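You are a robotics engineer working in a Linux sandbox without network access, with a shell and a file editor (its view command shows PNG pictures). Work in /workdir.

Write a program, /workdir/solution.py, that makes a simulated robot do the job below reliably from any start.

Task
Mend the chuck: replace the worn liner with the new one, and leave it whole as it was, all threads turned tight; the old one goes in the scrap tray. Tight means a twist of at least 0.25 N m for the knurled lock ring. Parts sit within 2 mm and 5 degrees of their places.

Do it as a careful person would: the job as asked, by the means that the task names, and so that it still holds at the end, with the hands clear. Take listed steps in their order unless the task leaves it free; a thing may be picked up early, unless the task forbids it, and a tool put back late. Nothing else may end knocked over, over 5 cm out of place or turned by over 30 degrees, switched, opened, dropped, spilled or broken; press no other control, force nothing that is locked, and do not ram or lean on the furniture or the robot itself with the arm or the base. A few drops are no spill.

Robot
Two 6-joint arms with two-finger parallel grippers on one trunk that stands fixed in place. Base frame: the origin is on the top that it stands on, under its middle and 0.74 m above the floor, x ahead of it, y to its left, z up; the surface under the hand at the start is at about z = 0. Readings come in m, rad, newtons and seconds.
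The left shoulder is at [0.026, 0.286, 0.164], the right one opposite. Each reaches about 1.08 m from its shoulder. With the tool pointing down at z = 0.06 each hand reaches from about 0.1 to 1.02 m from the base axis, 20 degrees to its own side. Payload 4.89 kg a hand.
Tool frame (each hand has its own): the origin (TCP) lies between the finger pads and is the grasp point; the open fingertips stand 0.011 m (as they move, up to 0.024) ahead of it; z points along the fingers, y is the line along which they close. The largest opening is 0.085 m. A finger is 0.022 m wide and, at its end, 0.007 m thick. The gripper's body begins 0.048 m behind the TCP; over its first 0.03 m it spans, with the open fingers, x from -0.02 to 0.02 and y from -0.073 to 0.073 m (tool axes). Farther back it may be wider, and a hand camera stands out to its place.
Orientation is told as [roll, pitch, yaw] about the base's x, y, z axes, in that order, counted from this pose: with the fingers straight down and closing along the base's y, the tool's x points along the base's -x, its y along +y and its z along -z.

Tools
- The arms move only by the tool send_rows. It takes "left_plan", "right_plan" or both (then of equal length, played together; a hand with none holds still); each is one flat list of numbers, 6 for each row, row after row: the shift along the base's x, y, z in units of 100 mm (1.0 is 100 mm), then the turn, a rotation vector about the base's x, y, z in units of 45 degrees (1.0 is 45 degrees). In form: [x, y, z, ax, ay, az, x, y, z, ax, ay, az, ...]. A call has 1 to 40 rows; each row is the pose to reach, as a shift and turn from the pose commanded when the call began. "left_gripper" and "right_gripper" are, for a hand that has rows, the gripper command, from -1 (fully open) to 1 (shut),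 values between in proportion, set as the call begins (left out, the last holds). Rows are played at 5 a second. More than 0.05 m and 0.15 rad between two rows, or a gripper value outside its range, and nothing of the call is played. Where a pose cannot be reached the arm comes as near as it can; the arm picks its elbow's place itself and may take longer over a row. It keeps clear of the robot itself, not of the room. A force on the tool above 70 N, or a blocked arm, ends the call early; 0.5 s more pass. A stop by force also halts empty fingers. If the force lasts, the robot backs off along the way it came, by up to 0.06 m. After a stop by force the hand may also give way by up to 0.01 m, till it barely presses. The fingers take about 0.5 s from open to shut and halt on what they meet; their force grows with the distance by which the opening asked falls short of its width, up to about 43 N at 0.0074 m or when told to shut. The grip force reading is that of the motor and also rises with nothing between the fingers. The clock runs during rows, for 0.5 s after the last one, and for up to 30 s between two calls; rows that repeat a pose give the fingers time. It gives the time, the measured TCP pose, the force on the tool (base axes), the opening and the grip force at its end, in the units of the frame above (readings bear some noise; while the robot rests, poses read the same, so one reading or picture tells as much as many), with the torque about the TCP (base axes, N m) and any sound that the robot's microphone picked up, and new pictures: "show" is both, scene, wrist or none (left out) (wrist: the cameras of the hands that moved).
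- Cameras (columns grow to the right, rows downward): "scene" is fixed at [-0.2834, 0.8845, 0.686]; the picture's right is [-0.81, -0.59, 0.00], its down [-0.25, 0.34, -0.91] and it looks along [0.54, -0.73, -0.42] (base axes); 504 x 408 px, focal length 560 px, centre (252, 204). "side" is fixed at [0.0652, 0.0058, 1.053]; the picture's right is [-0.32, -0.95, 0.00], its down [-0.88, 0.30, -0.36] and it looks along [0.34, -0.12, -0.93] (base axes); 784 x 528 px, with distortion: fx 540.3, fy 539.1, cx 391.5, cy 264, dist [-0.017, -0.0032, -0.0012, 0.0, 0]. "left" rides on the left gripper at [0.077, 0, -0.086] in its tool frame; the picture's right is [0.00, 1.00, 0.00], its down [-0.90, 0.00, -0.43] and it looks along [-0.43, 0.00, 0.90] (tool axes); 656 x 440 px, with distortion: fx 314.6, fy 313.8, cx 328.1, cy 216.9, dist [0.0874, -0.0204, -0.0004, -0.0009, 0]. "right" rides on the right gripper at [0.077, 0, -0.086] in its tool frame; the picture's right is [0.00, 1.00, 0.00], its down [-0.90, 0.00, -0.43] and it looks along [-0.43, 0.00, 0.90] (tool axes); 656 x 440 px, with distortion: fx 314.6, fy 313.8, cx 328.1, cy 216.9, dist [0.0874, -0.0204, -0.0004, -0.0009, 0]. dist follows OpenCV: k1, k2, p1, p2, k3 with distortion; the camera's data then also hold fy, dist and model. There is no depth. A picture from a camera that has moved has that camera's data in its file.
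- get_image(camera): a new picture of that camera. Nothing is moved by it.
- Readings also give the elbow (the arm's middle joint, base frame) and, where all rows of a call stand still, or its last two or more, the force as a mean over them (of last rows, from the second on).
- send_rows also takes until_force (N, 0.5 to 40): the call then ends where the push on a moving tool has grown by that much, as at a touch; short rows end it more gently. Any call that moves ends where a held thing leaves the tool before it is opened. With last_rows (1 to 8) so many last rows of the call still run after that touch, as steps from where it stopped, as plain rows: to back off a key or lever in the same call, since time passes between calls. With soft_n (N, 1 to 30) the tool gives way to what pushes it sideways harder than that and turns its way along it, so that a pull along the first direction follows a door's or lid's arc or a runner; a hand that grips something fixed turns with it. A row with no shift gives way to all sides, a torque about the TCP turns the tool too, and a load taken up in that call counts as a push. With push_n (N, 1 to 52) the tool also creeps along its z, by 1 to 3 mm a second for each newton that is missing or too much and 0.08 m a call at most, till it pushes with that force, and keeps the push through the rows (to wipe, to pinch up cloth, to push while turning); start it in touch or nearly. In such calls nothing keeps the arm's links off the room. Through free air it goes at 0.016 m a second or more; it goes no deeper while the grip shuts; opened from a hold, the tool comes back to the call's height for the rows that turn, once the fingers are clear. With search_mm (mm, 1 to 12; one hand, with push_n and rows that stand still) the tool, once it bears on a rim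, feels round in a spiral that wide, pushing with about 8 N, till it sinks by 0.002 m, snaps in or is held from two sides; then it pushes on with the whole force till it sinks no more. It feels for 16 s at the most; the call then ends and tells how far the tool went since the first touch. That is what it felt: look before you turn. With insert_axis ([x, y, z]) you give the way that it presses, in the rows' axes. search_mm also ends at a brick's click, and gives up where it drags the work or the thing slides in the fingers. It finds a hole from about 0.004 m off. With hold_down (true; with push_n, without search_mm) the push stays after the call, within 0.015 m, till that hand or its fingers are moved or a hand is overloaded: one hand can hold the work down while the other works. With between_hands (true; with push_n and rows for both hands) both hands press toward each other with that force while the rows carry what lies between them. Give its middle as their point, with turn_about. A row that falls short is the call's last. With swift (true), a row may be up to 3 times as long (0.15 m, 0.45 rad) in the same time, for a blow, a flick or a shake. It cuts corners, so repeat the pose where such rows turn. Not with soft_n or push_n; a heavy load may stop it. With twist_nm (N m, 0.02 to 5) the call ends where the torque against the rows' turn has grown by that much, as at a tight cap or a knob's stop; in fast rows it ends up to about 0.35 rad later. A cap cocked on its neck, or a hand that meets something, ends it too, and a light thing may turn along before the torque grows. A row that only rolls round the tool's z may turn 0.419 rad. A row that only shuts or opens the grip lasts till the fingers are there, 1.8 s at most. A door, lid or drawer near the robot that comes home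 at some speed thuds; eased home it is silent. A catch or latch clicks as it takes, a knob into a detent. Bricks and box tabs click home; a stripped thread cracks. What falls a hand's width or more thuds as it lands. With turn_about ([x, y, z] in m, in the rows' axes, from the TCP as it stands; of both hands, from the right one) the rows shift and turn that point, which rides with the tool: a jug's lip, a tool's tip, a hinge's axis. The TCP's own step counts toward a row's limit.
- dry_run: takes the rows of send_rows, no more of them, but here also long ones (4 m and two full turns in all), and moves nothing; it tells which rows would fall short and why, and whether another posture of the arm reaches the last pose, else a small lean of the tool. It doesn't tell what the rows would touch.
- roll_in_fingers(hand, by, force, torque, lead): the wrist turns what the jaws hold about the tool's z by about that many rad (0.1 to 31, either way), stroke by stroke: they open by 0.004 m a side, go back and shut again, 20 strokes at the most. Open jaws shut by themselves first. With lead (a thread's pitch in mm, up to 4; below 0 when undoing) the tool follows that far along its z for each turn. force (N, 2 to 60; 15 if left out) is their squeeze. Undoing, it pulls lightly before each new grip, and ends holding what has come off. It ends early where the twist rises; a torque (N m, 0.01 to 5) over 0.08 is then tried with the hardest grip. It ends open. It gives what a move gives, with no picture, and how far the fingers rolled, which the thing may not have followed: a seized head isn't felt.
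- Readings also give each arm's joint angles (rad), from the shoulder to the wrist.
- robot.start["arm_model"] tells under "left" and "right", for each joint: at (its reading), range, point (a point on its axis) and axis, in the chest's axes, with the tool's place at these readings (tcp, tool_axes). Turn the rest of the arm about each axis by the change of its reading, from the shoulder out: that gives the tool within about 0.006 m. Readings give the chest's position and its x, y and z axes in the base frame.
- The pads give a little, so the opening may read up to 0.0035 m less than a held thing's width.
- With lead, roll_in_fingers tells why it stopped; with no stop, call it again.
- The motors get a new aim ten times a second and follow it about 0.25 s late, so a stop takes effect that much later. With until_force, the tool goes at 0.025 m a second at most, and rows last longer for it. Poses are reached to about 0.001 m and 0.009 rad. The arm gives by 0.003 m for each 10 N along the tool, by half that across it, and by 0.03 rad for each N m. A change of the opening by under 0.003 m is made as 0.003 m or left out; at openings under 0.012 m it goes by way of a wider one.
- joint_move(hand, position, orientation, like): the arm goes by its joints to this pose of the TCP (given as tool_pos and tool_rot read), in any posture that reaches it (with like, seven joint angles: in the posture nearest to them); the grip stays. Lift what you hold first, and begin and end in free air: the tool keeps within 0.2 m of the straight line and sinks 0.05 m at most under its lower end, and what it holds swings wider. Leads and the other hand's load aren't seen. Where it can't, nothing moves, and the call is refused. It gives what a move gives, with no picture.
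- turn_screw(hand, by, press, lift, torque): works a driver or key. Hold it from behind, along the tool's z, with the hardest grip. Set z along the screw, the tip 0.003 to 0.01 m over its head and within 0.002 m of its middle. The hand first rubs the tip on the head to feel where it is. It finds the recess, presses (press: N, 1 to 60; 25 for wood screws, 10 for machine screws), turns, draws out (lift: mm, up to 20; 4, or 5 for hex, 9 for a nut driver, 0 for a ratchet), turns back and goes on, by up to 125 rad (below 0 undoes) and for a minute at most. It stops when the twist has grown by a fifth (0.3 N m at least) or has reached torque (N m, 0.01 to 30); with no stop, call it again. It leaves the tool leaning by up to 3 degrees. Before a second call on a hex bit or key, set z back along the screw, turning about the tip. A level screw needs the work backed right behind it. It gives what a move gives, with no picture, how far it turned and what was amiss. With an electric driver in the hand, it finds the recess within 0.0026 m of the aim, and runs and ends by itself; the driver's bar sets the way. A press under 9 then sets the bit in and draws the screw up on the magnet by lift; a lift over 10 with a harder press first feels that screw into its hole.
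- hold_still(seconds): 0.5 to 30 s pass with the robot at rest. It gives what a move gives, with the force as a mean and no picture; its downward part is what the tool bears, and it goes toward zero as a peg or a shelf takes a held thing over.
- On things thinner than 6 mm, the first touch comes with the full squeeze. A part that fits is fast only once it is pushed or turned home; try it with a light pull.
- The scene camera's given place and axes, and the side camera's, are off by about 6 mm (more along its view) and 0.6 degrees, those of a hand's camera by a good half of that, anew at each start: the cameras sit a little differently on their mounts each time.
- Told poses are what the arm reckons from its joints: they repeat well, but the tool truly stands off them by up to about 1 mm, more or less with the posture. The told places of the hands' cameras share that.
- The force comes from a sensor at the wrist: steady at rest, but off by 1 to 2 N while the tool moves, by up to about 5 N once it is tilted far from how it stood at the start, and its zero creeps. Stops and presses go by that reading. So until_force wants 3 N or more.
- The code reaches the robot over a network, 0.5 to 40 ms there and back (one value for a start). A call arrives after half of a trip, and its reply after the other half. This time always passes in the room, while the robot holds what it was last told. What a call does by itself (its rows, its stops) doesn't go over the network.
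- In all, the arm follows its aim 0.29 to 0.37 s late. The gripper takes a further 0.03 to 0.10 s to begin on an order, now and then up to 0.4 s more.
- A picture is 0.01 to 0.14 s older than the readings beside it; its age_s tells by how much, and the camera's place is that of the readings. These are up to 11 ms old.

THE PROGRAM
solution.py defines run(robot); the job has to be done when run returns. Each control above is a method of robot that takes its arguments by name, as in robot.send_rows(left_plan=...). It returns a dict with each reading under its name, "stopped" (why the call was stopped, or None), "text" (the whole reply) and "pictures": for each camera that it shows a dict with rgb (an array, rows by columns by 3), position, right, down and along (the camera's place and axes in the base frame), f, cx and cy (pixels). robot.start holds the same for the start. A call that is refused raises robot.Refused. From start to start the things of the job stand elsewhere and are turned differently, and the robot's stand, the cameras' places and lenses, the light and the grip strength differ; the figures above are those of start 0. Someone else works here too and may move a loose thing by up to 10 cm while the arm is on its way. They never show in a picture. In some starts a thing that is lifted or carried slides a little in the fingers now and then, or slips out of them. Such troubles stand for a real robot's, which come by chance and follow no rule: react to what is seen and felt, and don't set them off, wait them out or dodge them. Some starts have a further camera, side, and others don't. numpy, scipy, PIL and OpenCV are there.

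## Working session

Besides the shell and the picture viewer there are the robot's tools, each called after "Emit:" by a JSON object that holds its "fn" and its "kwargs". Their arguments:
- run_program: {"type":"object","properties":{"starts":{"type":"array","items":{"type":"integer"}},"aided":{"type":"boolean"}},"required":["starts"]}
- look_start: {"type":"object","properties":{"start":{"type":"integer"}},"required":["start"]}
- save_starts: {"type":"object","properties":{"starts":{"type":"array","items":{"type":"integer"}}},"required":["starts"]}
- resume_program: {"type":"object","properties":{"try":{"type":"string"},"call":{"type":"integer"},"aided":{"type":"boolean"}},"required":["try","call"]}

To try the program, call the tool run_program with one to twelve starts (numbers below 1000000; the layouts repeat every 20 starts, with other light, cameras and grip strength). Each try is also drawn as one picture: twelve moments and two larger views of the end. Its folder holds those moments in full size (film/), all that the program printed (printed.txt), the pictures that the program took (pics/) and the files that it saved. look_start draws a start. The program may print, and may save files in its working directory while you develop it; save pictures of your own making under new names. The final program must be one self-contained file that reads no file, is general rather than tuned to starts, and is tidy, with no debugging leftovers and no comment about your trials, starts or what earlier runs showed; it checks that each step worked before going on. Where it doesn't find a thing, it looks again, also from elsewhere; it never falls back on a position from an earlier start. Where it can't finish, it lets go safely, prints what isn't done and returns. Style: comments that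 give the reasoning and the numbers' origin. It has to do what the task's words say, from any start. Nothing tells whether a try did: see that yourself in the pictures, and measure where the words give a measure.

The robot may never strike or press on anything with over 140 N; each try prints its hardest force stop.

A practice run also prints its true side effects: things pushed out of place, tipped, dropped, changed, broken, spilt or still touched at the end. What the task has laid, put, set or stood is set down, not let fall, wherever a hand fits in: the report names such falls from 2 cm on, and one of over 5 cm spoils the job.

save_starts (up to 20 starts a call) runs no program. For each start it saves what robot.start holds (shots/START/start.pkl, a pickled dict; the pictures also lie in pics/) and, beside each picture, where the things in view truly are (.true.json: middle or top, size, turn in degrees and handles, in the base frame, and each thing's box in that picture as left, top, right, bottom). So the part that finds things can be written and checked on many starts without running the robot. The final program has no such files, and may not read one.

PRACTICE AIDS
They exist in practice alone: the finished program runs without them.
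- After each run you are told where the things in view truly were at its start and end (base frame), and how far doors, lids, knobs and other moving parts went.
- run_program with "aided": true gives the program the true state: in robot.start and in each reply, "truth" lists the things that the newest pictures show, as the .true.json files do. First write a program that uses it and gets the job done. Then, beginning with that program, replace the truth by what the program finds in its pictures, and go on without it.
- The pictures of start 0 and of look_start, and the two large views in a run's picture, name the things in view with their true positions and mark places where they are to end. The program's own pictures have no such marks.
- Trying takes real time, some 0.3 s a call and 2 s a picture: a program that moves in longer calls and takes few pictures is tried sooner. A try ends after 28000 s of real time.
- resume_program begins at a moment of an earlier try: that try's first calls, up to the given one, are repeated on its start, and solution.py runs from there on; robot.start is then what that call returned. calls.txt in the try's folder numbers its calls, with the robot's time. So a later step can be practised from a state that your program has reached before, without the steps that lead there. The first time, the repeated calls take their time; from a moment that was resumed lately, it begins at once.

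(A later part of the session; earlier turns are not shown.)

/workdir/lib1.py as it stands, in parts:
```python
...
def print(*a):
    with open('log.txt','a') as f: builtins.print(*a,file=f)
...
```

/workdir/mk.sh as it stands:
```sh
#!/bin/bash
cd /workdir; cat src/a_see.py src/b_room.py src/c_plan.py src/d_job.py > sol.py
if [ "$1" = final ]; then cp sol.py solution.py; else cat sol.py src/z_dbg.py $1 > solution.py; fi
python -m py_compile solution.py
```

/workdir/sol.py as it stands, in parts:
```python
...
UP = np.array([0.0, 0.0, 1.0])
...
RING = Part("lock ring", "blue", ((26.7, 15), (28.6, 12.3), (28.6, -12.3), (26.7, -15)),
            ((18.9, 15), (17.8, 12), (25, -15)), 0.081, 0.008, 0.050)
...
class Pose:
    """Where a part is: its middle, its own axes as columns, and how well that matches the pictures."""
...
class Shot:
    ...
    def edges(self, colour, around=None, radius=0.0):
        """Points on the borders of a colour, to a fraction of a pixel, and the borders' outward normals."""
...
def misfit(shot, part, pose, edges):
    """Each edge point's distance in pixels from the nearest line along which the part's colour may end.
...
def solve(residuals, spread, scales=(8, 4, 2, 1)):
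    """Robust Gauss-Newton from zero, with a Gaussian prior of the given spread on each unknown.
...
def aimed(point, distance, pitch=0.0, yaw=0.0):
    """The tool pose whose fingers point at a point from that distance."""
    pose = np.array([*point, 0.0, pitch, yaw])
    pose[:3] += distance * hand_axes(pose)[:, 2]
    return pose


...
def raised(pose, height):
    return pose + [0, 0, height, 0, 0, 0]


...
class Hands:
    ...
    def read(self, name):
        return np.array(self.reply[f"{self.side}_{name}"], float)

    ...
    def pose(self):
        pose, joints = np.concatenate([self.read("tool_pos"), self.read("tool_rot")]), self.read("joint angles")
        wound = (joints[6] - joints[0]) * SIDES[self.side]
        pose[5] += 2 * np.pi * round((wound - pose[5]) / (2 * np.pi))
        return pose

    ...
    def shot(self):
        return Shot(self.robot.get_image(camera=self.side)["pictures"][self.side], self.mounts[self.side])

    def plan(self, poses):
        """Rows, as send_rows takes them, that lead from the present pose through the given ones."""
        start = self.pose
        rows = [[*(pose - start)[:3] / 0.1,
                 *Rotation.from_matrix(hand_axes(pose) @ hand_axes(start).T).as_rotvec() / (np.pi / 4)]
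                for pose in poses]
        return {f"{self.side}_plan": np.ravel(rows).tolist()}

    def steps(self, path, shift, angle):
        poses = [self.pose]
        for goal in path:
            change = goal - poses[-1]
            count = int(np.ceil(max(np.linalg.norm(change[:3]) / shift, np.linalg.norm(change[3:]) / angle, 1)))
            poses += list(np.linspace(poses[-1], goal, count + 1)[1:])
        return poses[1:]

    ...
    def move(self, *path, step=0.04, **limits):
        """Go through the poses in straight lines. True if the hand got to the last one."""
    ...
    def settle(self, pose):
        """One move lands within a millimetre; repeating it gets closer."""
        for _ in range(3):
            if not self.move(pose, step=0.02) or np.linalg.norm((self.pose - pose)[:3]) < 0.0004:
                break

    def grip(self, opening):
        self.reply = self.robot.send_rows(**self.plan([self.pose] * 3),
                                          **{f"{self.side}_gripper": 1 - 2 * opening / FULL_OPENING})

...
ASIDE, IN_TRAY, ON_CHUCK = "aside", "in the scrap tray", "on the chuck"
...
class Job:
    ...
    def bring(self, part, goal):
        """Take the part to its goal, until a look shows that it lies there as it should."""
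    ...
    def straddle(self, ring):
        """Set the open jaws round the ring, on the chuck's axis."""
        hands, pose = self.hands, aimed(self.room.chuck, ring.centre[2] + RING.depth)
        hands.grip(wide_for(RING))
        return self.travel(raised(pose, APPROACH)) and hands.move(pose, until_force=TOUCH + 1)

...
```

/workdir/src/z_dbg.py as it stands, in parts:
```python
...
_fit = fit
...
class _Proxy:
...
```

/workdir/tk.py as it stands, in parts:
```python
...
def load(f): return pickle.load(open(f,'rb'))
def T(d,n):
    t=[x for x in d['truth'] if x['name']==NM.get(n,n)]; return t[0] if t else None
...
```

Emit:
{"fn": "resume_program", "kwargs": {"try": "018_start0", "call": 318, "aided": true}}

```text
start 0: the program ran to its end; ended at 712 s after 30 calls; force stops 0; side effects: ck ring is still touched; picture: runs/020_start0/film.png
truly, at the start (base frame, m): new liner middle [0.352, 0.097, 0.012], turned -57.0 degrees; brass collar middle [0.36, -0.05, 0.079], turned -90.0 degrees; knurled lock ring middle [0.36, -0.05, 0.075], turned -90.0 degrees; worn liner middle [0.36, -0.05, 0.07], turned -90.0 degrees; scrap tray top [0.263, -0.264, 0.004], turned -73.0 degrees; leaflet middle [0.586, 0.064, 0.133], turned -90.0 degrees; lotion bottle middle [0.67, -0.52, 0.072], turned -110.0 degrees; lotion bottle middle [0.71, -0.595, 0.072], turned -96.0 degrees; lotion bottle middle [0.64, -0.65, 0.072], turned -82.0 degrees
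truly, at the end (base frame, m): new liner middle [0.36, -0.05, 0.07], turned -57.0 degrees; brass collar middle [0.36, -0.05, 0.078], turned -91.0 degrees; knurled lock ring middle [0.36, -0.05, 0.075], turned 126.0 degrees; worn liner middle [0.261, -0.264, 0.016], turned -90.0 degrees; scrap tray top [0.263, -0.264, 0.004], turned -73.0 degrees; leaflet middle [0.586, 0.064, 0.133], turned -90.0 degrees; scrap tray middle [0.263, -0.264, 0.018], turned -73.0 degrees
[('collar', 0.078, -92.0), ('k ring', 0.075, 125.0)]
0.0564 20.8
[-0.05 -0.38  0.5 ] [ 3.1 -1.  -0.4]
[0.21 0.09 0.21] [ 1.6 -3.5  4. ]
[-0.09 -0.49  0.46] [ 3.  -1.  -0.4]
[-0.15 -0.49  0.07] [ 2.7 -2.   0.1]
[-0.01 -0.44  0.31] [ 5.2  0.1 -0.4]
by 0.15 limit 0.05 -> moved 0.013 total 0.013 T [0.2  0.27 0.19] stop [('collar', 0.078, -92.0), ('k ring', 0.075, 125.0)]
by 0.15 limit 0.10 -> moved 0.014 total 0.027 T [ 0.02 -0.01  0.32] stop [('collar', 0.078, -92.0), ('k ring', 0.075, 125.0)]
by 0.15 limit 0.15 -> moved 0.009 total 0.036 T [ 0.15 -0.18  0.25] stop [('collar', 0.078, -92.0), ('k ring', 0.075, 125.0)]
by 0.15 limit 0.20 -> moved 0.009 total 0.045 T [ 0.03 -0.13  0.2 ] stop [('collar', 0.078, -92.0), ('k ring', 0.075, 125.0)]
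by 0.15 limit 0.25 -> moved 0.008 total 0.053 T [ 0.02 -0.3   0.16] stop [('collar', 0.078, -92.0), ('k ring', 0.075, 125.0)]
by 0.15 limit 0.30 -> moved 0.007 total 0.060 T [ 0.01 -0.24  0.11] stop [('collar', 0.078, -92.0), ('k ring', 0.075, 126.0)]
by 0.15 limit 0.40 -> moved 0.009 total 0.069 T [-0.01 -0.23  0.12] stop [('collar', 0.078, -92.0), ('k ring', 0.075, 126.0)]
by 0.15 limit 0.50 -> moved 0.007 total 0.076 T [ 0.1  -0.22  0.12] stop [('collar', 0.078, -92.0), ('k ring', 0.075, 126.0)]
by 0.30 limit 0.10 -> moved 0.000 total 0.076 T [ 0.12 -0.39  0.06] stop [('collar', 0.078, -91.0), ('k ring', 0.075, 126.0)]
by 0.30 limit 0.10 -> moved 0.003 total 0.079 T [ 0.11 -0.08  0.07] stop [('collar', 0.078, -91.0), ('k ring', 0.075, 126.0)]
```

```bash
cd /workdir && cat > src/x2.py <<'E'

def run(robot):
    j=Job(_Proxy(robot)); h=j.hands; h.side='right'
    def truth():
        t=robot.get_image(camera=h.side)['truth']; return [(x['name'][-6:],x['centre'][2],x['yaw']) for x in t if x['name'][-4:] in('ring','llar')]
    print(truth()); h.settle(aimed((.3595,-.0494,0),.083,0,h.pose[5]))
    for op in (0.0535,):
        h.grip(op); print(h.opening,h.read('grasp_force'))
        p=h.pose
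        for a in list(np.arange(1,11)*.02)+[.3,.4,.5,.6,.7,.8,1.0,1.2,1.4,1.6,1.8,2.0,2.2]:
            h.reply=robot.send_rows(**h.plan(h.steps([p+[0,0,0,0,0,a]],.01,.05))); T=[h.read('torque')[2]]
            for i in range(5): h.reply=robot.hold_still(seconds=.5); T.append(h.read('torque')[2])
            print('%.2f'%(h.pose[5]-p[5]),np.array(T),'mean %.2f sd %.2f'%(np.mean(T),np.std(T)),truth() if round(a/.02)%5==0 else '')
E
./mk.sh src/x2.py
```

```text
(no output)
```

Emit:
{"fn": "resume_program", "kwargs": {"try": "018_start0", "call": 318, "aided": true}}

```text
start 0: the program ran to its end; ended at 844 s after 158 calls; force stops 0; side effects: ck ring is still touched; picture: runs/021_start0/film.png
truly, at the start (base frame, m): new liner middle [0.352, 0.097, 0.012], turned -57.0 degrees; brass collar middle [0.36, -0.05, 0.079], turned -90.0 degrees; knurled lock ring middle [0.36, -0.05, 0.075], turned -90.0 degrees; worn liner middle [0.36, -0.05, 0.07], turned -90.0 degrees; scrap tray top [0.263, -0.264, 0.004], turned -73.0 degrees; leaflet middle [0.586, 0.064, 0.133], turned -90.0 degrees; lotion bottle middle [0.67, -0.52, 0.072], turned -110.0 degrees; lotion bottle middle [0.71, -0.595, 0.072], turned -96.0 degrees; lotion bottle middle [0.64, -0.65, 0.072], turned -82.0 degrees
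truly, at the end (base frame, m): new liner middle [0.36, -0.05, 0.07], turned -51.0 degrees; brass collar middle [0.36, -0.05, 0.078], turned -79.0 degrees; knurled lock ring middle [0.36, -0.05, 0.075], turned 139.0 degrees; worn liner middle [0.261, -0.264, 0.016], turned -90.0 degrees; scrap tray top [0.263, -0.264, 0.004], turned -73.0 degrees; leaflet middle [0.586, 0.064, 0.133], turned -90.0 degrees; scrap tray middle [0.263, -0.264, 0.018], turned -73.0 degrees
[('collar', 0.078, -92.0), ('k ring', 0.075, 125.0)]
0.0564 20.5
0.01 [-0.11  0.1  -0.04 -0.03  0.12  0.13] mean 0.03 sd 0.09 
0.04 [-0.39 -0.2  -0.2  -0.07  0.12 -0.06] mean -0.13 sd 0.16 
0.06 [-0.48 -0.07 -0.24 -0.16  0.03 -0.12] mean -0.17 sd 0.16 
0.07 [-0.57 -0.49 -0.21 -0.34 -0.36 -0.25] mean -0.37 sd 0.13 
0.10 [-0.64 -0.46 -0.25 -0.18 -0.12 -0.19] mean -0.31 sd 0.18 [('collar', 0.078, -90.0), ('k ring', 0.075, 128.0)]
0.12 [-0.26 -0.46 -0.34 -0.22 -0.26 -0.33] mean -0.31 sd 0.08 
0.14 [-0.71 -0.29 -0.18 -0.16 -0.15 -0.11] mean -0.27 sd 0.21 
0.16 [-0.53 -0.18 -0.11 -0.21 -0.12 -0.18] mean -0.22 sd 0.14 
0.17 [-0.51 -0.45 -0.42 -0.42 -0.32 -0.23] mean -0.39 sd 0.09 
0.21 [-0.67 -0.24 -0.29 -0.14 -0.1  -0.08] mean -0.25 sd 0.20 [('collar', 0.078, -86.0), ('k ring', 0.075, 132.0)]
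0.30 [-0.29 -0.15 -0.16 -0.14 -0.07 -0.04] mean -0.14 sd 0.08 [('collar', 0.078, -85.0), ('k ring', 0.075, 134.0)]
0.40 [-0.23 -0.31 -0.25 -0.13 -0.05  0.04] mean -0.15 sd 0.12 [('collar', 0.078, -85.0), ('k ring', 0.075, 134.0)]
0.50 [-0.32 -0.06 -0.01 -0.13  0.07  0.08] mean -0.06 sd 0.14 [('collar', 0.078, -84.0), ('k ring', 0.075, 134.0)]
0.60 [-0.17 -0.08  0.02  0.1   0.09  0.12] mean 0.01 sd 0.11 [('collar', 0.078, -84.0), ('k ring', 0.075, 134.0)]
0.70 [-0.01 -0.01  0.02  0.1   0.13  0.16] mean 0.07 sd 0.07 [('collar', 0.078, -84.0), ('k ring', 0.075, 134.0)]
0.79 [-0.56 -0.35 -0.22 -0.27 -0.17 -0.15] mean -0.29 sd 0.14 [('collar', 0.078, -83.0), ('k ring', 0.075, 136.0)]
1.01 [-0.21 -0.1  -0.04 -0.06 -0.06 -0.05] mean -0.09 sd 0.06 [('collar', 0.078, -82.0), ('k ring', 0.075, 136.0)]
1.20 [-0.06  0.04  0.08  0.1   0.17  0.14] mean 0.08 sd 0.07 [('collar', 0.078, -82.0), ('k ring', 0.075, 136.0)]
1.39 [-0.46 -0.07 -0.08 -0.15 -0.01  0.  ] mean -0.13 sd 0.16 [('collar', 0.078, -81.0), ('k ring', 0.075, 138.0)]
1.60 [-0.37 -0.27 -0.19 -0.11 -0.11 -0.06] mean -0.19 sd 0.11 [('collar', 0.078, -80.0), ('k ring', 0.075, 139.0)]
1.80 [-0.06  0.01  0.13  0.17  0.16  0.14] mean 0.09 sd 0.09 [('collar', 0.078, -80.0), ('k ring', 0.075, 139.0)]
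1.99 [-0.41 -0.31 -0.17 -0.23 -0.38  0.03] mean -0.24 sd 0.15 [('collar', 0.078, -80.0), ('k ring', 0.075, 139.0)]
2.20 [-0.22  0.13 -0.27 -0.04  0.16  0.25] mean 0.00 sd 0.19 [('collar', 0.078, -79.0), ('k ring', 0.075, 139.0)]
```

```bash
cd /workdir && export OMP_NUM_THREADS=1 && python - <<'E'
from tk import *
import glob
for run in ('runs/012_start0','runs/012_start1'):
    fs=sorted(glob.glob(run+'/s*.pkl'))
    for f in fs[-6:]:
        t=T(load(f),'ring'); print(f,t and (t['centre'],t['yaw']))
E
grep "rolled" runs/012_start1/log.txt; tail -2 runs/019_start0/calls.txt
cat > src/x2.py <<'E'

def run(robot):
    j=Job(_Proxy(robot)); h=j.hands; h.side='right' if robot.start['right_tool_pos'][2]<.2 else 'left'
    def truth():
        t=robot.get_image(camera=h.side)['truth']; return [(x['name'][-6:],x['yaw']) for x in t if x['name'][-4:] in('ring','llar')]
    def go(a,tw,step=0.04):
        p=h.pose; n=min(40,int(np.ceil(abs(a)/step)))
        h.reply=robot.send_rows(**h.plan([p+[0,0,0,0,0,a*(i+1)/n] for i in range(n)]),**({'twist_nm':tw} if tw else {}))
        print('by %.2f limit %.2f -> moved %.3f total %.3f'%(a,tw,h.pose[5]-p[5],h.pose[5]-y0),'Tz',h.read('torque')[2],'stop' if h.reply['stopped'] else '',[k for k in h.reply if 'sound' in k or 'hear' in k],truth())
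        return h.reply['stopped']
    print(truth()); p=h.pose; p[2]=.083; h.move(p*[1,1,1,0,0,0]+[0,0,0,0,0,1.4]); h.settle(p*[1,1,1,0,0,0]+[0,0,0,0,0,1.4])
    h.grip(0.0); y0=h.pose[5]
    for i in range(5):
        go(0.3,0.35,0.02)
        go(-1.6,0.7)
E
./mk.sh src/x2.py
```

```text
runs/012_start0/s083.pkl ([0.36, -0.05, 0.081], -83.0)
runs/012_start0/s084.pkl ([0.36, -0.05, 0.081], -83.0)
runs/012_start0/s085.pkl ([0.36, -0.05, 0.081], -83.0)
runs/012_start0/s086.pkl ([0.36, -0.05, 0.081], -83.0)
runs/012_start0/s087.pkl ([0.36, -0.05, 0.075], 177.0)
runs/012_start0/s088.pkl ([0.36, -0.05, 0.075], 177.0)
runs/012_start1/s102.pkl ([0.36, 0.1, 0.081], -90.0)
runs/012_start1/s103.pkl ([0.36, 0.1, 0.081], -90.0)
runs/012_start1/s104.pkl ([0.36, 0.1, 0.081], -90.0)
runs/012_start1/s105.pkl ([0.36, 0.1, 0.081], -90.0)
runs/012_start1/s106.pkl ([0.36, 0.1, 0.075], -154.0)
runs/012_start1/s107.pkl ([0.36, 0.1, 0.075], -154.0)
  85.6 #45        rolled -14.661 6 [0.3595, 0.0994, 0.0885] [0.005, 0.017, 2.09] None
 158.9 #49        rolled -6.283 3 [0.3594, 0.0999, 0.0955] [0.005, 0.007, 2.087] None
 540.0 #357      rolled 18.85 7 [0.36, 0.0995, 0.0844] [0.005, -0.011, -3.131] None
 610.6 #359      rolled 0.855 2 [0.3588, 0.0993, 0.0848] [0.0, -0.011, 0.014] None
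61 197.4 s roll_in_fingers
62 197.4 s get_image
```

Emit:
{"fn": "resume_program", "kwargs": {"try": "012_start0", "call": 299, "aided": true}}

```text
start 0: the program ran to its end; ended at 597 s after 26 calls; force stops 0; side effects: ck ring is still touched; picture: runs/022_start0/film.png
truly, at the start (base frame, m): new liner middle [0.352, 0.097, 0.012], turned -57.0 degrees; brass collar middle [0.36, -0.05, 0.079], turned -90.0 degrees; knurled lock ring middle [0.36, -0.05, 0.075], turned -90.0 degrees; worn liner middle [0.36, -0.05, 0.07], turned -90.0 degrees; scrap tray top [0.263, -0.264, 0.004], turned -73.0 degrees; leaflet middle [0.586, 0.064, 0.133], turned -90.0 degrees; lotion bottle middle [0.67, -0.52, 0.072], turned -110.0 degrees; lotion bottle middle [0.71, -0.595, 0.072], turned -96.0 degrees; lotion bottle middle [0.64, -0.65, 0.072], turned -82.0 degrees
truly, at the end (base frame, m): new liner middle [0.36, -0.05, 0.07], turned -56.0 degrees; brass collar middle [0.36, -0.05, 0.078], turned -89.0 degrees; knurled lock ring middle [0.36, -0.05, 0.075], turned 145.0 degrees; worn liner middle [0.261, -0.264, 0.016], turned -90.0 degrees; scrap tray top [0.263, -0.264, 0.004], turned -73.0 degrees; leaflet middle [0.586, 0.064, 0.133], turned -90.0 degrees; scrap tray middle [0.263, -0.264, 0.018], turned -73.0 degrees
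[('collar', -90.0), ('k ring', 177.0)]
by 0.30 limit 0.35 -> moved 0.300 total 0.300 Tz -0.05  [] [('collar', -90.0), ('k ring', -166.0)]
by -1.60 limit 0.70 -> moved -1.026 total -0.726 Tz -0.37 stop [] [('collar', -90.0), ('k ring', 144.0)]
by 0.30 limit 0.35 -> moved 0.023 total -0.703 Tz -0.08 stop [] [('collar', -90.0), ('k ring', 144.0)]
by -1.60 limit 0.70 -> moved -0.037 total -0.740 Tz -0.35 stop [] [('collar', -90.0), ('k ring', 144.0)]
by 0.30 limit 0.35 -> moved 0.031 total -0.709 Tz 0.16 stop [] [('collar', -90.0), ('k ring', 145.0)]
by -1.60 limit 0.70 -> moved -0.017 total -0.726 Tz -0.02 stop [] [('collar', -90.0), ('k ring', 144.0)]
by 0.30 limit 0.35 -> moved 0.029 total -0.697 Tz 0.47 stop [] [('collar', -90.0), ('k ring', 145.0)]
by -1.60 limit 0.70 -> moved -0.026 total -0.723 Tz -0.5 stop [] [('collar', -90.0), ('k ring', 145.0)]
by 0.30 limit 0.35 -> moved 0.021 total -0.702 Tz 0.6 stop [] [('collar', -89.0), ('k ring', 145.0)]
by -1.60 limit 0.70 -> moved -0.021 total -0.723 Tz -0.28 stop [] [('collar', -89.0), ('k ring', 145.0)]
```

```bash
cd /workdir && cat > src/x2.py <<'E'

def run(robot):
    j=Job(_Proxy(robot)); h=j.hands; h.side='right'; r=j.room
    h.mounts={'right':np.array([0.0005,0.0008,0.0068,0.003,0.0055,0.002]),'left':np.array([0.0014,-0.0002,-0.0014,0.005,0.003,0.0014])}
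    r.chuck=np.array([.3595,-.0494,0]); j.chucks={'right':r.chuck,'left':r.chuck}; r.bare[:]=True
    r.parts[RING]=Pose(np.array([.2205,-.0496,.0152]),np.eye(3))
    j.bring(RING,ON_CHUCK)
    def truth():
        t=robot.get_image(camera=h.side)['truth']; return [(x['name'][-6:],x['centre'][2],x['yaw']) for x in t if x['name'][-4:] in('ring',)]
    print(truth()); j.straddle(r.parts[RING])
    for by in (16,):
        h.reply=o=j.robot.roll_in_fingers(hand=h.side,by=by,force=40,torque=.5,lead=2); print(o['fingers rolled'],o['stopped'],truth())
    h.move(aimed(r.chuck,.0835,0,2.6)); h.settle(aimed(r.chuck,.0835,0,2.6)); h.grip(0.0); p=h.pose
    for i in range(1,60):
        a=-0.1*i; q=p+[0,0,a*.002/2/np.pi,0,0,a]
        h.reply=j.robot.send_rows(**h.plan(h.steps([q],.01,.034))); T=h.read('torque')
        print('%.2f'%a,T,h.read('contact_force')[2],truth() if i%8==0 else '')
        if abs(T[2])>.5: break
    print(truth())
E
./mk.sh src/x2.py
```

```text
(no output)
```

Emit:
{"fn": "resume_program", "kwargs": {"try": "012_start0", "call": 104, "aided": true}}

```text
start 0: the program ran to its end; ended at 421 s after 78 calls; force stops 0; side effects: ck ring is still touched; picture: runs/023_start0/film.png
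truly, at the start (base frame, m): new liner middle [0.352, 0.097, 0.012], turned -57.0 degrees; brass collar middle [0.36, -0.05, 0.079], turned -90.0 degrees; knurled lock ring middle [0.36, -0.05, 0.075], turned -90.0 degrees; worn liner middle [0.36, -0.05, 0.07], turned -90.0 degrees; scrap tray top [0.263, -0.264, 0.004], turned -73.0 degrees; leaflet middle [0.586, 0.064, 0.133], turned -90.0 degrees; lotion bottle middle [0.67, -0.52, 0.072], turned -110.0 degrees; lotion bottle middle [0.71, -0.595, 0.072], turned -96.0 degrees; lotion bottle middle [0.64, -0.65, 0.072], turned -82.0 degrees
truly, at the end (base frame, m): new liner middle [0.352, 0.097, 0.012], turned -57.0 degrees; brass collar middle [0.395, -0.205, 0.008], turned -90.0 degrees; knurled lock ring middle [0.36, -0.05, 0.075], turned -85.0 degrees; worn liner middle [0.36, -0.05, 0.07], turned -90.0 degrees; scrap tray top [0.263, -0.264, 0.004], turned -73.0 degrees; leaflet middle [0.586, 0.064, 0.133], turned -90.0 degrees; scrap tray middle [0.263, -0.264, 0.018], turned -73.0 degrees
[('k ring', 0.081, -84.0)]
16.005 None [('k ring', 0.076, 81.0)]
-0.10 [-0.15  0.13  0.03] 0.4 
-0.20 [-0.16  0.24  0.02] 0.0 
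-0.30 [ 0.02 -0.05  0.04] -0.4 
-0.40 [ 0.02 -0.07  0.03] -0.7 
-0.50 [ 0.01 -0.11  0.03] 0.0 
-0.60 [-0.07 -0.07  0.04] -0.3 
-0.70 [ 0.   -0.08  0.03] -0.3 
-0.80 [0.01 0.05 0.04] 0.4 [('k ring', 0.076, 35.0)]
-0.90 [ 0.15 -0.01  0.03] -0.8 
-1.00 [-0.07  0.07  0.04] -0.7 
-1.10 [ 0.26 -0.09  0.04] -0.2 
-1.20 [ 0.16 -0.22  0.04] -0.6 
-1.30 [0.37 0.28 0.  ] -0.2 
-1.40 [ 0.45  0.29 -0.02] 0.0 
-1.50 [-0.1  -0.32  0.  ] -0.2 
-1.60 [-0.3   0.01  0.  ] 1.4 [('k ring', 0.076, -17.0)]
-1.70 [-0.54 -0.1  -0.01] 2.3 
-1.80 [-0.54 -0.29 -0.01] 3.7 
-1.90 [-0.56 -0.22 -0.08] 5.2 
-2.00 [-0.48 -0.07 -0.01] 6.4 
-2.10 [-0.48  0.01 -0.01] 7.2 
-2.20 [-0.18 -0.03 -0.09] 7.9 
-2.30 [-0.83 -0.04 -0.04] 4.2 
-2.40 [-0.76  0.02 -0.01] 6.7 [('k ring', 0.076, -62.0)]
-2.50 [-0.89  0.09  0.12] 5.1 
-2.60 [-0.53 -0.1   0.23] 4.4 
-2.70 [-0.57  0.13  0.29] 2.9 
-2.80 [-0.61  0.18  0.31] 3.0 
-2.90 [-0.49 -0.08  1.09] 2.1 
[('k ring', 0.075, -85.0)]
```

```bash
cd /workdir && tail -1 runs/023_start0/calls.txt; grep -h -i "roll" runs/00[89]*/printed.txt | cut -c1-170 | head -24; cat > src/x2.py <<'E'

def run(robot):
    j=Job(_Proxy(robot)); h=j.hands; h.side='right'; c=np.array([.3595,-.0494,0])
    def truth():
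        t=robot.get_image(camera=h.side)['truth']; return [(x['centre'][2],x['yaw']) for x in t if x['name'][-4:] in('ring',)]
    def sweep(total,step,lim):
        h.grip(.066); h.settle(aimed(c,.0835,0,h.pose[5])); h.grip(0.0); p=h.pose; out=[]
        for i in range(1,int(abs(total)/step)+1):
            h.reply=j.robot.send_rows(**h.plan([p+[0,0,0,0,0,np.sign(total)*step*i]])); T=h.read('torque'); out.append('%.2f'%T[2])
            if 'sound' in h.reply['text']: print(h.reply['text'][-200:])
            if abs(T[2])>lim: break
        print('sweep %.2f'%(h.pose[5]-p[5]),' '.join(out),'| Txy',T[:2],truth())
    print(truth())
    sweep(.6,.03,2); sweep(-.9,.03,.5); sweep(-.6,.03,.7); sweep(-.6,.03,.9); sweep(.6,.03,2); sweep(-1.2,.03,.5)
E
./mk.sh src/x2.py
```

```text
182 420.7 s get_image
```

Emit:
{"fn": "resume_program", "kwargs": {"try": "023_start0", "call": 182, "aided": true}}

```text
start 0: the program ran to its end; ended at 529 s after 112 calls; force stops 1, the hardest at 71 N; side effects: ck ring is still touched; picture: runs/024_start0/film.png
truly, at the start (base frame, m): new liner middle [0.352, 0.097, 0.012], turned -57.0 degrees; brass collar middle [0.36, -0.05, 0.079], turned -90.0 degrees; knurled lock ring middle [0.36, -0.05, 0.075], turned -90.0 degrees; worn liner middle [0.36, -0.05, 0.07], turned -90.0 degrees; scrap tray top [0.263, -0.264, 0.004], turned -73.0 degrees; leaflet middle [0.586, 0.064, 0.133], turned -90.0 degrees; lotion bottle middle [0.67, -0.52, 0.072], turned -110.0 degrees; lotion bottle middle [0.71, -0.595, 0.072], turned -96.0 degrees; lotion bottle middle [0.64, -0.65, 0.072], turned -82.0 degrees
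truly, at the end (base frame, m): new liner middle [0.352, 0.097, 0.012], turned -57.0 degrees; brass collar middle [0.395, -0.205, 0.008], turned -90.0 degrees; knurled lock ring middle [0.36, -0.05, 0.075], turned -90.0 degrees; worn liner middle [0.36, -0.05, 0.07], turned -90.0 degrees; scrap tray top [0.263, -0.264, 0.004], turned -73.0 degrees; leaflet middle [0.586, 0.064, 0.133], turned -90.0 degrees; scrap tray middle [0.263, -0.264, 0.018], turned -73.0 degrees
[(0.075, -90.0)]
sweep 0.59 -0.09 -0.43 -0.45 -0.44 -0.43 -0.42 -0.40 -0.39 -0.32 -0.29 -0.27 -0.23 -0.18 -0.18 -0.15 -0.09 -0.08 -0.08 -0.08 -0.11 | Txy [-0.62 -0.17] [(0.076, -58.0)]
sweep -0.56 0.05 0.04 0.04 0.06 0.10 0.12 0.15 0.16 0.18 0.21 0.23 0.26 0.27 0.28 0.26 0.32 0.00 0.34 0.74 | Txy [ 0.03 -0.13] [(0.075, -90.0)]
sweep -0.00 0.76 | Txy [-0.06 -0.12] [(0.075, -90.0)]
sweep 0.00 1.02 | Txy [ 0.05 -0.07] [(0.075, -90.0)]
sweep 0.60 -0.12 -0.35 -0.36 -0.36 -0.34 -0.33 -0.31 -0.29 -0.27 -0.18 -0.18 -0.20 -0.18 -0.16 -0.13 -0.12 -0.08 -0.07 -0.05 -0.05 | Txy [-0.2  -0.03] [(0.076, -59.0)]
sweep -0.55 0.03 0.04 0.07 0.09 0.11 0.13 0.16 0.16 0.21 0.23 0.26 0.28 0.31 0.33 0.35 0.34 0.34 0.34 1.08 | Txy [ 0.18 -0.26] [(0.075, -90.0)]
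```

```bash
cd /workdir && tail -1 runs/022_start0/calls.txt; cat > src/x2.py <<'E'

def run(robot):
    j=Job(_Proxy(robot)); h=j.hands; h.side='right' if robot.start['right_tool_pos'][2]<.2 else 'left'; c=h.pose[:3]*[1,1,0]
    def truth():
        t=robot.get_image(camera=h.side)['truth']; return [(x['name'][-4:],x['centre'][2],x['yaw']) for x in t if x['name'][-4:] in('ring','llar')]
    def sweep(total,step,lim,dz=0,op=0.0):
        h.grip(.066); h.settle(aimed(c,.0835,0,h.pose[5])); h.grip(op); p=raised(h.pose,dz); out=[]
        if dz: h.move(p,step=.001)
        for i in range(1,int(abs(total)/step+.01)+1):
            h.reply=j.robot.send_rows(**h.plan([p+[0,0,0,0,0,np.sign(total)*step*i]])); T=h.read('torque'); out.append('%.2f'%T[2])
            if h.reply['stopped']: out.append('STOP')
            if abs(T[2])>lim: break
        print('sweep dz %.3f %.2f'%(dz,h.pose[5]-p[5]),' '.join(out),'| F',h.read('contact_force'),truth())
    def clutch(total,op):
        h.grip(.066); h.move(aimed(c,.0835,0,1.3)); h.settle(aimed(c,.0835,0,1.3)); h.grip(op); p=h.pose; out=[]
        for i in range(1,int(total/.4+.01)+1):
            h.reply=j.robot.send_rows(**h.plan(h.steps([p-[0,0,0,0,0,.4*i]],.01,.05))); out.append('%.2f'%h.read('torque')[2])
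            if h.reply['stopped']: out.append('STOP')
        print('clutch',h.read('grasp_force'),' '.join(out),'| F',h.read('contact_force'),truth())
    print(truth())
    if robot.start['t']<100:
        sweep(.24,.04,2,-.006); sweep(-.6,.04,.6,-.006); sweep(.24,.04,2); sweep(-.6,.04,.6,.005)
    clutch(2.4,.0535); clutch(2.4,.0535); sweep(.15,.03,2); clutch(1.2,.0535); sweep(.6,.03,2)
E
./mk.sh src/x2.py
```

```text
325 596.7 s get_image
```

Emit:
{"fn": "resume_program", "kwargs": {"try": "012_start0", "call": 43, "aided": true}}

```text
start 0: the program ran to its end; ended at 255 s after 135 calls; force stops 0; side effects: ck ring is still touched; picture: runs/025_start0/film.png
truly, at the start (base frame, m): new liner middle [0.352, 0.097, 0.012], turned -57.0 degrees; brass collar middle [0.36, -0.05, 0.079], turned -90.0 degrees; knurled lock ring middle [0.36, -0.05, 0.075], turned -90.0 degrees; worn liner middle [0.36, -0.05, 0.07], turned -90.0 degrees; scrap tray top [0.263, -0.264, 0.004], turned -73.0 degrees; leaflet middle [0.586, 0.064, 0.133], turned -90.0 degrees; lotion bottle middle [0.67, -0.52, 0.072], turned -110.0 degrees; lotion bottle middle [0.71, -0.595, 0.072], turned -96.0 degrees; lotion bottle middle [0.64, -0.65, 0.072], turned -82.0 degrees
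truly, at the end (base frame, m): new liner middle [0.352, 0.097, 0.012], turned -57.0 degrees; brass collar middle [0.36, -0.051, 0.078], turned -99.0 degrees; knurled lock ring middle [0.36, -0.05, 0.075], turned -157.0 degrees; worn liner middle [0.36, -0.05, 0.07], turned -96.0 degrees; scrap tray top [0.263, -0.264, 0.004], turned -73.0 degrees; leaflet middle [0.586, 0.064, 0.133], turned -90.0 degrees; scrap tray middle [0.263, -0.264, 0.018], turned -73.0 degrees; lotion bottle middle [0.67, -0.52, 0.072], turned -110.0 degrees; lotion bottle middle [0.64, -0.65, 0.072], turned -82.0 degrees
[('llar', 0.079, -90.0), ('ring', 0.075, -90.0)]
sweep dz -0.006 0.24 -0.04 -0.05 -0.07 -0.06 -0.06 -0.07 | F [ 6.1 -1.5 18.8] [('llar', 0.079, -90.0), ('ring', 0.076, -78.0)]
sweep dz -0.006 -0.60 0.03 0.03 0.08 0.02 0.04 0.03 0.06 0.05 0.05 0.06 0.25 0.11 0.28 0.31 0.52 | F [  9.9  25.7 -10.6] [('llar', 0.079, -93.0), ('ring', 0.075, -112.0)]
sweep dz 0.000 0.24 -0.07 -0.10 -0.12 -0.18 -0.18 -0.15 | F [12.5 30.2  0.5] [('llar', 0.079, -92.0), ('ring', 0.075, -101.0)]
sweep dz 0.005 -0.60 0.34 0.37 0.32 0.43 0.50 0.43 0.36 0.28 0.29 0.04 0.08 0.04 0.03 0.19 0.17 | F [31.7 57.1 20.6] [('llar', 0.079, -98.0), ('ring', 0.075, -118.0)]
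clutch 20.6 0.03 0.02 0.04 0.27 0.46 0.23 | F [-1.1 -3.6  0.1] [('llar', 0.078, -103.0), ('ring', 0.075, -138.0)]
clutch 19.4 0.04 0.01 0.01 0.38 0.55 0.65 | F [-0.6  0.   0.6] [('llar', 0.078, -105.0), ('ring', 0.075, 166.0)]
sweep dz 0.000 0.16 -0.14 -0.01 -0.44 -0.87 -0.26 | F [ 0.4 -0.3  0.3] [('llar', 0.078, -102.0), ('ring', 0.075, 170.0)]
clutch 19.3 0.50 0.51 0.13 | F [ 0.7 -3.4  2.5] [('llar', 0.078, -102.0), ('ring', 0.075, 166.0)]
sweep dz 0.000 0.60 -0.17 -0.16 -0.41 -0.12 -0.12 -0.06 -0.24 -0.12 -0.07 -0.09 -0.05 -0.04 -0.05 -0.04 -0.04 -0.05 -0.06 -0.06 -0.03 -0.03 | F [5.3 1.9 0.6] [('llar', 0.078, -99.0), ('ring', 0.075, -157.0)]
```

Emit:
{"fn": "resume_program", "kwargs": {"try": "012_start0", "call": 299, "aided": true}}

```text
start 0: the program ran to its end; ended at 670 s after 69 calls; force stops 0; side effects: ck ring is still touched; picture: runs/026_start0/film.png
truly, at the start (base frame, m): new liner middle [0.352, 0.097, 0.012], turned -57.0 degrees; brass collar middle [0.36, -0.05, 0.079], turned -90.0 degrees; knurled lock ring middle [0.36, -0.05, 0.075], turned -90.0 degrees; worn liner middle [0.36, -0.05, 0.07], turned -90.0 degrees; scrap tray top [0.263, -0.264, 0.004], turned -73.0 degrees; leaflet middle [0.586, 0.064, 0.133], turned -90.0 degrees; lotion bottle middle [0.67, -0.52, 0.072], turned -110.0 degrees; lotion bottle middle [0.71, -0.595, 0.072], turned -96.0 degrees; lotion bottle middle [0.64, -0.65, 0.072], turned -82.0 degrees
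truly, at the end (base frame, m): new liner middle [0.36, -0.05, 0.07], turned -53.0 degrees; brass collar middle [0.36, -0.05, 0.078], turned -84.0 degrees; knurled lock ring middle [0.36, -0.05, 0.075], turned 130.0 degrees; worn liner middle [0.261, -0.264, 0.016], turned -90.0 degrees; scrap tray top [0.263, -0.264, 0.004], turned -73.0 degrees; scrap tray middle [0.263, -0.264, 0.018], turned -73.0 degrees; leaflet middle [0.586, 0.064, 0.133], turned -90.0 degrees
[('llar', 0.078, -90.0), ('ring', 0.075, 177.0)]
clutch 22.1 0.06 0.42 0.47 0.33 0.23 0.40 | F [-3.1 -5.8  0.6] [('llar', 0.078, -91.0), ('ring', 0.075, 147.0)]
clutch 20.7 -0.04 0.16 0.44 0.51 0.40 0.21 | F [1.7 0.7 0.9] [('llar', 0.078, -91.0), ('ring', 0.075, 125.0)]
sweep dz 0.000 0.14 -0.25 -0.06 -0.14 -0.43 -0.94 | F [-1.4 -1.   0.1] [('llar', 0.078, -89.0), ('ring', 0.075, 132.0)]
clutch 21.7 0.46 0.13 0.43 | F [ 0.3 -1.3 -0.1] [('llar', 0.078, -89.0), ('ring', 0.075, 125.0)]
sweep dz 0.000 0.60 -0.64 -0.60 -0.47 -0.40 -0.29 -0.14 -0.16 -0.14 -0.51 -0.84 -1.02 -0.97 -1.08 -1.04 -1.04 -1.00 -0.98 -0.86 -0.83 -0.67 | F [  1.9 -15.1   0. ] [('llar', 0.078, -84.0), ('ring', 0.075, 130.0)]
```

```bash
cd /workdir && grep -n "tighten\|straddle\|< calibrate" runs/012_start1/log.txt | cut -c1-170; cat > src/x2.py <<'E'

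def run(robot):
    j=Job(_Proxy(robot)); h=j.hands; h.side='right' if robot.start['right_tool_pos'][2]<.2 else 'left'; c=h.pose[:3]*[1,1,0]
    ref=[]
    def look():
        h.grip(.075); h.move(aimed(c,.0835,0,0)); h.settle(aimed(c,.0835,0,0)); s=h.shot()
        e=s.edges('blue',c+UP*.075,.045)
        if not ref: ref.append(_fit([s],RING,[Pose(c+UP*.075,np.eye(3))],[.005]*3,(.02,.02)))
        p=ref[0]; x=solve(lambda x: misfit(s,RING,Pose(p.centre+UP*x[0],p.axes),e),[.002],(2,1))
        return 'dz %.2f'%(x[0]*1e3),[(k[-4:],t['centre'][2],t['yaw']) for k,t in s.truth.items() if k[-4:] in('ring','llar')]
    def spin(a,step=.05):
        n=int(np.ceil(abs(a)/step)); h.reply=j.robot.send_rows(**{h.side+'_plan':np.ravel([[0,0,0,0,0,a*(i+1)/n/(np.pi/4)] for i in range(n)]).tolist()}); return h.read('torque')[2]
    def stroke(a,k=1):
        h.grip(.0535); T=[spin(a/k) for i in range(k)]; print('stroke',a,np.array(T),h.read('contact_force'),look())
    print(look())
    for a in (1,1,-1,-.5,-.5,-.5,-.5,-.5): stroke(a)
    for i in range(6): stroke(-1.6,4)
E
./mk.sh src/x2.py
```

```text
3:  37.5 #18    < calibrate None [ 0.0009 -0.0024  0.0012  0.0056  0.0025  0.0004] [0.3605 0.1    0.    ]
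7:  72.4 #34    < calibrate None [-0.0005  0.0009  0.0003  0.0018  0.0008  0.0002] [0.3599 0.1002 0.    ]
30:  77.2 #40      > straddle Pose([0.3605 0.1003 0.0747] tilt 1.6 m 0.84)
32:  84.5 #43      < straddle True 
601: 530.8 #350  > tighten
602: 530.8 #350    > straddle Pose([0.3604 0.1004 0.0806] tilt 1.3 m 0.80)
604: 536.6 #353    < straddle True 
624: 641.2 #367  < tighten True 
```

Emit:
{"fn": "resume_program", "kwargs": {"try": "012_start0", "call": 43, "aided": true}}

```text
start 0: the program ran to its end; ended at 293 s after 126 calls; force stops 0; side effects: none; picture: runs/027_start0/film.png
truly, at the start (base frame, m): new liner middle [0.352, 0.097, 0.012], turned -57.0 degrees; brass collar middle [0.36, -0.05, 0.079], turned -90.0 degrees; knurled lock ring middle [0.36, -0.05, 0.075], turned -90.0 degrees; worn liner middle [0.36, -0.05, 0.07], turned -90.0 degrees; scrap tray top [0.263, -0.264, 0.004], turned -73.0 degrees; leaflet middle [0.586, 0.064, 0.133], turned -90.0 degrees; lotion bottle middle [0.67, -0.52, 0.072], turned -110.0 degrees; lotion bottle middle [0.71, -0.595, 0.072], turned -96.0 degrees; lotion bottle middle [0.64, -0.65, 0.072], turned -82.0 degrees
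truly, at the end (base frame, m): new liner middle [0.352, 0.097, 0.012], turned -57.0 degrees; brass collar middle [0.36, -0.05, 0.078], turned -93.0 degrees; knurled lock ring middle [0.36, -0.05, 0.075], turned 164.0 degrees; worn liner middle [0.36, -0.05, 0.07], turned -92.0 degrees; scrap tray top [0.263, -0.264, 0.004], turned -73.0 degrees; leaflet middle [0.586, 0.064, 0.133], turned -90.0 degrees; scrap tray middle [0.263, -0.264, 0.018], turned -73.0 degrees; lotion bottle middle [0.67, -0.52, 0.072], turned -110.0 degrees; lotion bottle middle [0.64, -0.65, 0.072], turned -82.0 degrees
('dz -0.00', [('llar', 0.079, -90.0), ('ring', 0.075, -90.0)])
stroke 1 [-0.07] [ 1.2 -0.9  1.3] ('dz -0.18', [('llar', 0.079, -90.0), ('ring', 0.076, -33.0)])
stroke 1 [-0.07] [ 0.2 -1.6  4.6] ('dz 0.59', [('llar', 0.079, -90.0), ('ring', 0.076, 23.0)])
stroke -1 [0.02] [ 4.  -3.6  0.5] ('dz 0.42', [('llar', 0.079, -90.0), ('ring', 0.076, -35.0)])
stroke -0.5 [0.02] [0.3 0.2 0.6] ('dz 0.24', [('llar', 0.079, -90.0), ('ring', 0.076, -64.0)])
stroke -0.5 [0.18] [0.3 0.7 0.6] ('dz 0.07', [('llar', 0.079, -90.0), ('ring', 0.075, -92.0)])
stroke -0.5 [0.09] [0.1 0.5 0. ] ('dz -0.08', [('llar', 0.079, -90.0), ('ring', 0.075, -121.0)])
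stroke -0.5 [0.38] [-0.8  0.4  0.3] ('dz -0.29', [('llar', 0.078, -91.0), ('ring', 0.075, -149.0)])
stroke -0.5 [0.34] [-2.2  0.2 -0.1] ('dz -0.27', [('llar', 0.078, -92.0), ('ring', 0.075, -151.0)])
stroke -1.6 [0.09 0.37 0.58 0.28] [3.  2.4 0.3] ('dz -0.67', [('llar', 0.078, -93.0), ('ring', 0.075, 164.0)])
stroke -1.6 [0.28 0.44 0.63 0.38] [2.7 1.1 1.5] ('dz -0.69', [('llar', 0.078, -93.0), ('ring', 0.075, 164.0)])
stroke -1.6 [0.28 0.5  0.53 0.35] [-0.1 -0.9  0.6] ('dz -0.40', [('llar', 0.078, -93.0), ('ring', 0.075, 164.0)])
stroke -1.6 [0.29 0.44 0.58 0.01] [ 2.4 -1.9  1.1] ('dz -0.48', [('llar', 0.078, -93.0), ('ring', 0.075, 164.0)])
stroke -1.6 [0.22 0.47 0.59 0.42] [ 4.  -0.1  1.4] ('dz -0.25', [('llar', 0.078, -93.0), ('ring', 0.075, 164.0)])
stroke -1.6 [0.28 0.52 0.59 0.16] [1.3 2.6 1.5] ('dz -0.42', [('llar', 0.078, -93.0), ('ring', 0.075, 164.0)])
```

```bash
cd /workdir && cat > src/x2.py <<'E'

def run(robot):
    j=Job(_Proxy(robot)); h=j.hands; h.side='right' if robot.start['right_tool_pos'][2]<.2 else 'left'; c=h.pose[:3]*[1,1,0]
    c=np.array([.3595,-.0494,0]) if c[1]<0 else np.array([.3599,.1002,0])
    def truth():
        t=robot.get_image(camera=h.side)['truth']; return [(x['name'][-4:],x['yaw']) for x in t if x['name'][-4:] in('ring','llar')]
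    def spin(a,step=.1):
        n=int(np.ceil(abs(a)/step)); h.reply=j.robot.send_rows(**{h.side+'_plan':np.ravel([[0,0,0,0,0,a*(i+1)/n/(np.pi/4)] for i in range(n)]).tolist()},twist_nm=1.2); return '%.2f%s'%(h.read('torque')[2],'!' if h.reply['stopped'] else '')
    print(truth())
    for i in range(8):
        t0=h.reply['t']; p=aimed(c,.083,0,0.6+0.25*(i%3))
        h.grip(.068); h.move(p); h.settle(p); h.grip(.0535)
        T=[spin(-a) for a in (.05,.05,.05,.05,.4,.4,.4)]
        print(' '.join(T),h.read('grasp_force'),h.read('contact_force'),'%.0f s'%(h.reply['t']-t0),truth())
    h.grip(.07)
E
./mk.sh src/x2.py
```

```text
(no output)
```

Emit:
{"fn": "resume_program", "kwargs": {"try": "012_start1", "call": 359, "aided": true}}

```text
start 1: the program ran to its end; ended at 797 s after 112 calls; force stops 0; side effects: none; picture: runs/028_start1/film.png
truly, at the start (base frame, m): new liner middle [0.188, 0.116, 0.012], turned -166.0 degrees; brass collar middle [0.36, 0.1, 0.079], turned -90.0 degrees; knurled lock ring middle [0.36, 0.1, 0.075], turned -90.0 degrees; worn liner middle [0.36, 0.1, 0.07], turned -90.0 degrees; scrap tray top [0.233, -0.003, 0.004], turned -80.0 degrees; leaflet middle [0.602, 0.156, 0.133], turned -109.0 degrees; scrap tray middle [0.233, -0.003, 0.018], turned -80.0 degrees
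truly, at the end (base frame, m): new liner middle [0.36, 0.1, 0.07], turned -172.0 degrees; brass collar middle [0.36, 0.1, 0.078], turned -107.0 degrees; knurled lock ring middle [0.36, 0.1, 0.075], turned 165.0 degrees; worn liner middle [0.233, -0.003, 0.016], turned -89.0 degrees; scrap tray top [0.233, -0.003, 0.004], turned -80.0 degrees; scrap tray middle [0.233, -0.003, 0.018], turned -80.0 degrees; leaflet middle [0.602, 0.156, 0.133], turned -109.0 degrees; lotion bottle middle [0.64, -0.5, 0.072], turned -82.0 degrees; lotion bottle middle [0.67, -0.37, 0.072], turned -110.0 degrees
[('llar', -102.0), ('ring', -154.0)]
0.02 0.04 0.21 0.27 0.30 0.31 0.20 20.5 [-1.6 -5.5 -0.6] 18 s [('llar', -104.0), ('ring', -172.0)]
0.65 0.59 0.67 0.57 0.17 0.22 0.72 19.9 [ 0.3 -4.7 -0.7] 21 s [('llar', -107.0), ('ring', 171.0)]
0.07 0.52 0.75 0.69 0.57 0.23 0.56 20.7 [ 1.1 -3.9  0.2] 19 s [('llar', -107.0), ('ring', 165.0)]
-0.05 0.62 0.79 0.78 0.24 0.33 0.20 17.7 [-2.8 -6.8 -0.5] 18 s [('llar', -107.0), ('ring', 165.0)]
0.43 0.46 0.37 0.28 0.42 0.51 0.56 17.9 [ 1.8 -5.1  2.1] 22 s [('llar', -107.0), ('ring', 165.0)]
0.34 0.72 0.77 0.76 0.52 0.32 0.49 18.1 [ 0.7 -3.9 -0.4] 22 s [('llar', -107.0), ('ring', 165.0)]
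0.15 0.50 0.73 0.75 0.19 0.30 0.38 17.3 [-1.5 -1.5  0.2] 20 s [('llar', -107.0), ('ring', 165.0)]
0.50 0.45 0.36 0.26 0.36 0.44 0.47 17.9 [ 0.2 -0.6 -0.8] 21 s [('llar', -107.0), ('ring', 165.0)]
```

Emit:
{"fn": "resume_program", "kwargs": {"try": "019_start0", "call": 62, "aided": true}}

```text
start 0: the program ran to its end; ended at 340 s after 108 calls; force stops 0; side effects: none; picture: runs/029_start0/film.png
truly, at the start (base frame, m): new liner middle [0.352, 0.097, 0.012], turned -57.0 degrees; brass collar middle [0.36, -0.05, 0.079], turned -90.0 degrees; knurled lock ring middle [0.36, -0.05, 0.075], turned -90.0 degrees; worn liner middle [0.36, -0.05, 0.07], turned -90.0 degrees; scrap tray top [0.263, -0.264, 0.004], turned -73.0 degrees; leaflet middle [0.586, 0.064, 0.133], turned -90.0 degrees; lotion bottle middle [0.67, -0.52, 0.072], turned -110.0 degrees; lotion bottle middle [0.71, -0.595, 0.072], turned -96.0 degrees; lotion bottle middle [0.64, -0.65, 0.072], turned -82.0 degrees
truly, at the end (base frame, m): new liner middle [0.352, 0.097, 0.012], turned -57.0 degrees; brass collar middle [0.36, -0.05, 0.078], turned -87.0 degrees; knurled lock ring middle [0.36, -0.05, 0.075], turned -151.0 degrees; worn liner middle [0.36, -0.05, 0.07], turned -88.0 degrees; scrap tray top [0.263, -0.264, 0.004], turned -73.0 degrees; leaflet middle [0.586, 0.064, 0.133], turned -90.0 degrees; scrap tray middle [0.263, -0.264, 0.018], turned -73.0 degrees; lotion bottle middle [0.67, -0.52, 0.072], turned -110.0 degrees; lotion bottle middle [0.64, -0.65, 0.072], turned -82.0 degrees
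[('llar', -87.0), ('ring', -151.0)]
0.39 0.36 0.23 0.11 0.50 0.60 0.23 16.4 [-2.6 -3.3  0. ] 16 s [('llar', -87.0), ('ring', -151.0)]
0.04 0.35 0.61 0.61 0.10 0.25 0.42 23.0 [ 0.6 -0.6  0.2] 20 s [('llar', -87.0), ('ring', -151.0)]
0.46 0.40 0.35 0.27 0.44 0.59 0.41 19.9 [-2.4 -3.9 -0.1] 19 s [('llar', -87.0), ('ring', -151.0)]
0.38 0.36 0.29 0.25 0.50 0.59 0.31 20.3 [0.4 0.1 0.4] 17 s [('llar', -87.0), ('ring', -151.0)]
0.03 0.39 0.64 0.62 0.04 0.29 0.51 23.0 [-0.1 -0.2  0.4] 17 s [('llar', -87.0), ('ring', -151.0)]
0.48 0.39 0.33 0.26 0.42 0.59 0.42 20.4 [-1.7 -2.5  1.3] 19 s [('llar', -87.0), ('ring', -151.0)]
0.39 0.31 0.29 0.25 0.49 0.61 0.15 16.4 [ 0.4 -0.5  0.8] 15 s [('llar', -87.0), ('ring', -151.0)]
0.01 0.40 0.61 0.61 -0.01 0.24 0.44 22.9 [ 0.4 -3.8  0.1] 17 s [('llar', -87.0), ('ring', -151.0)]
```

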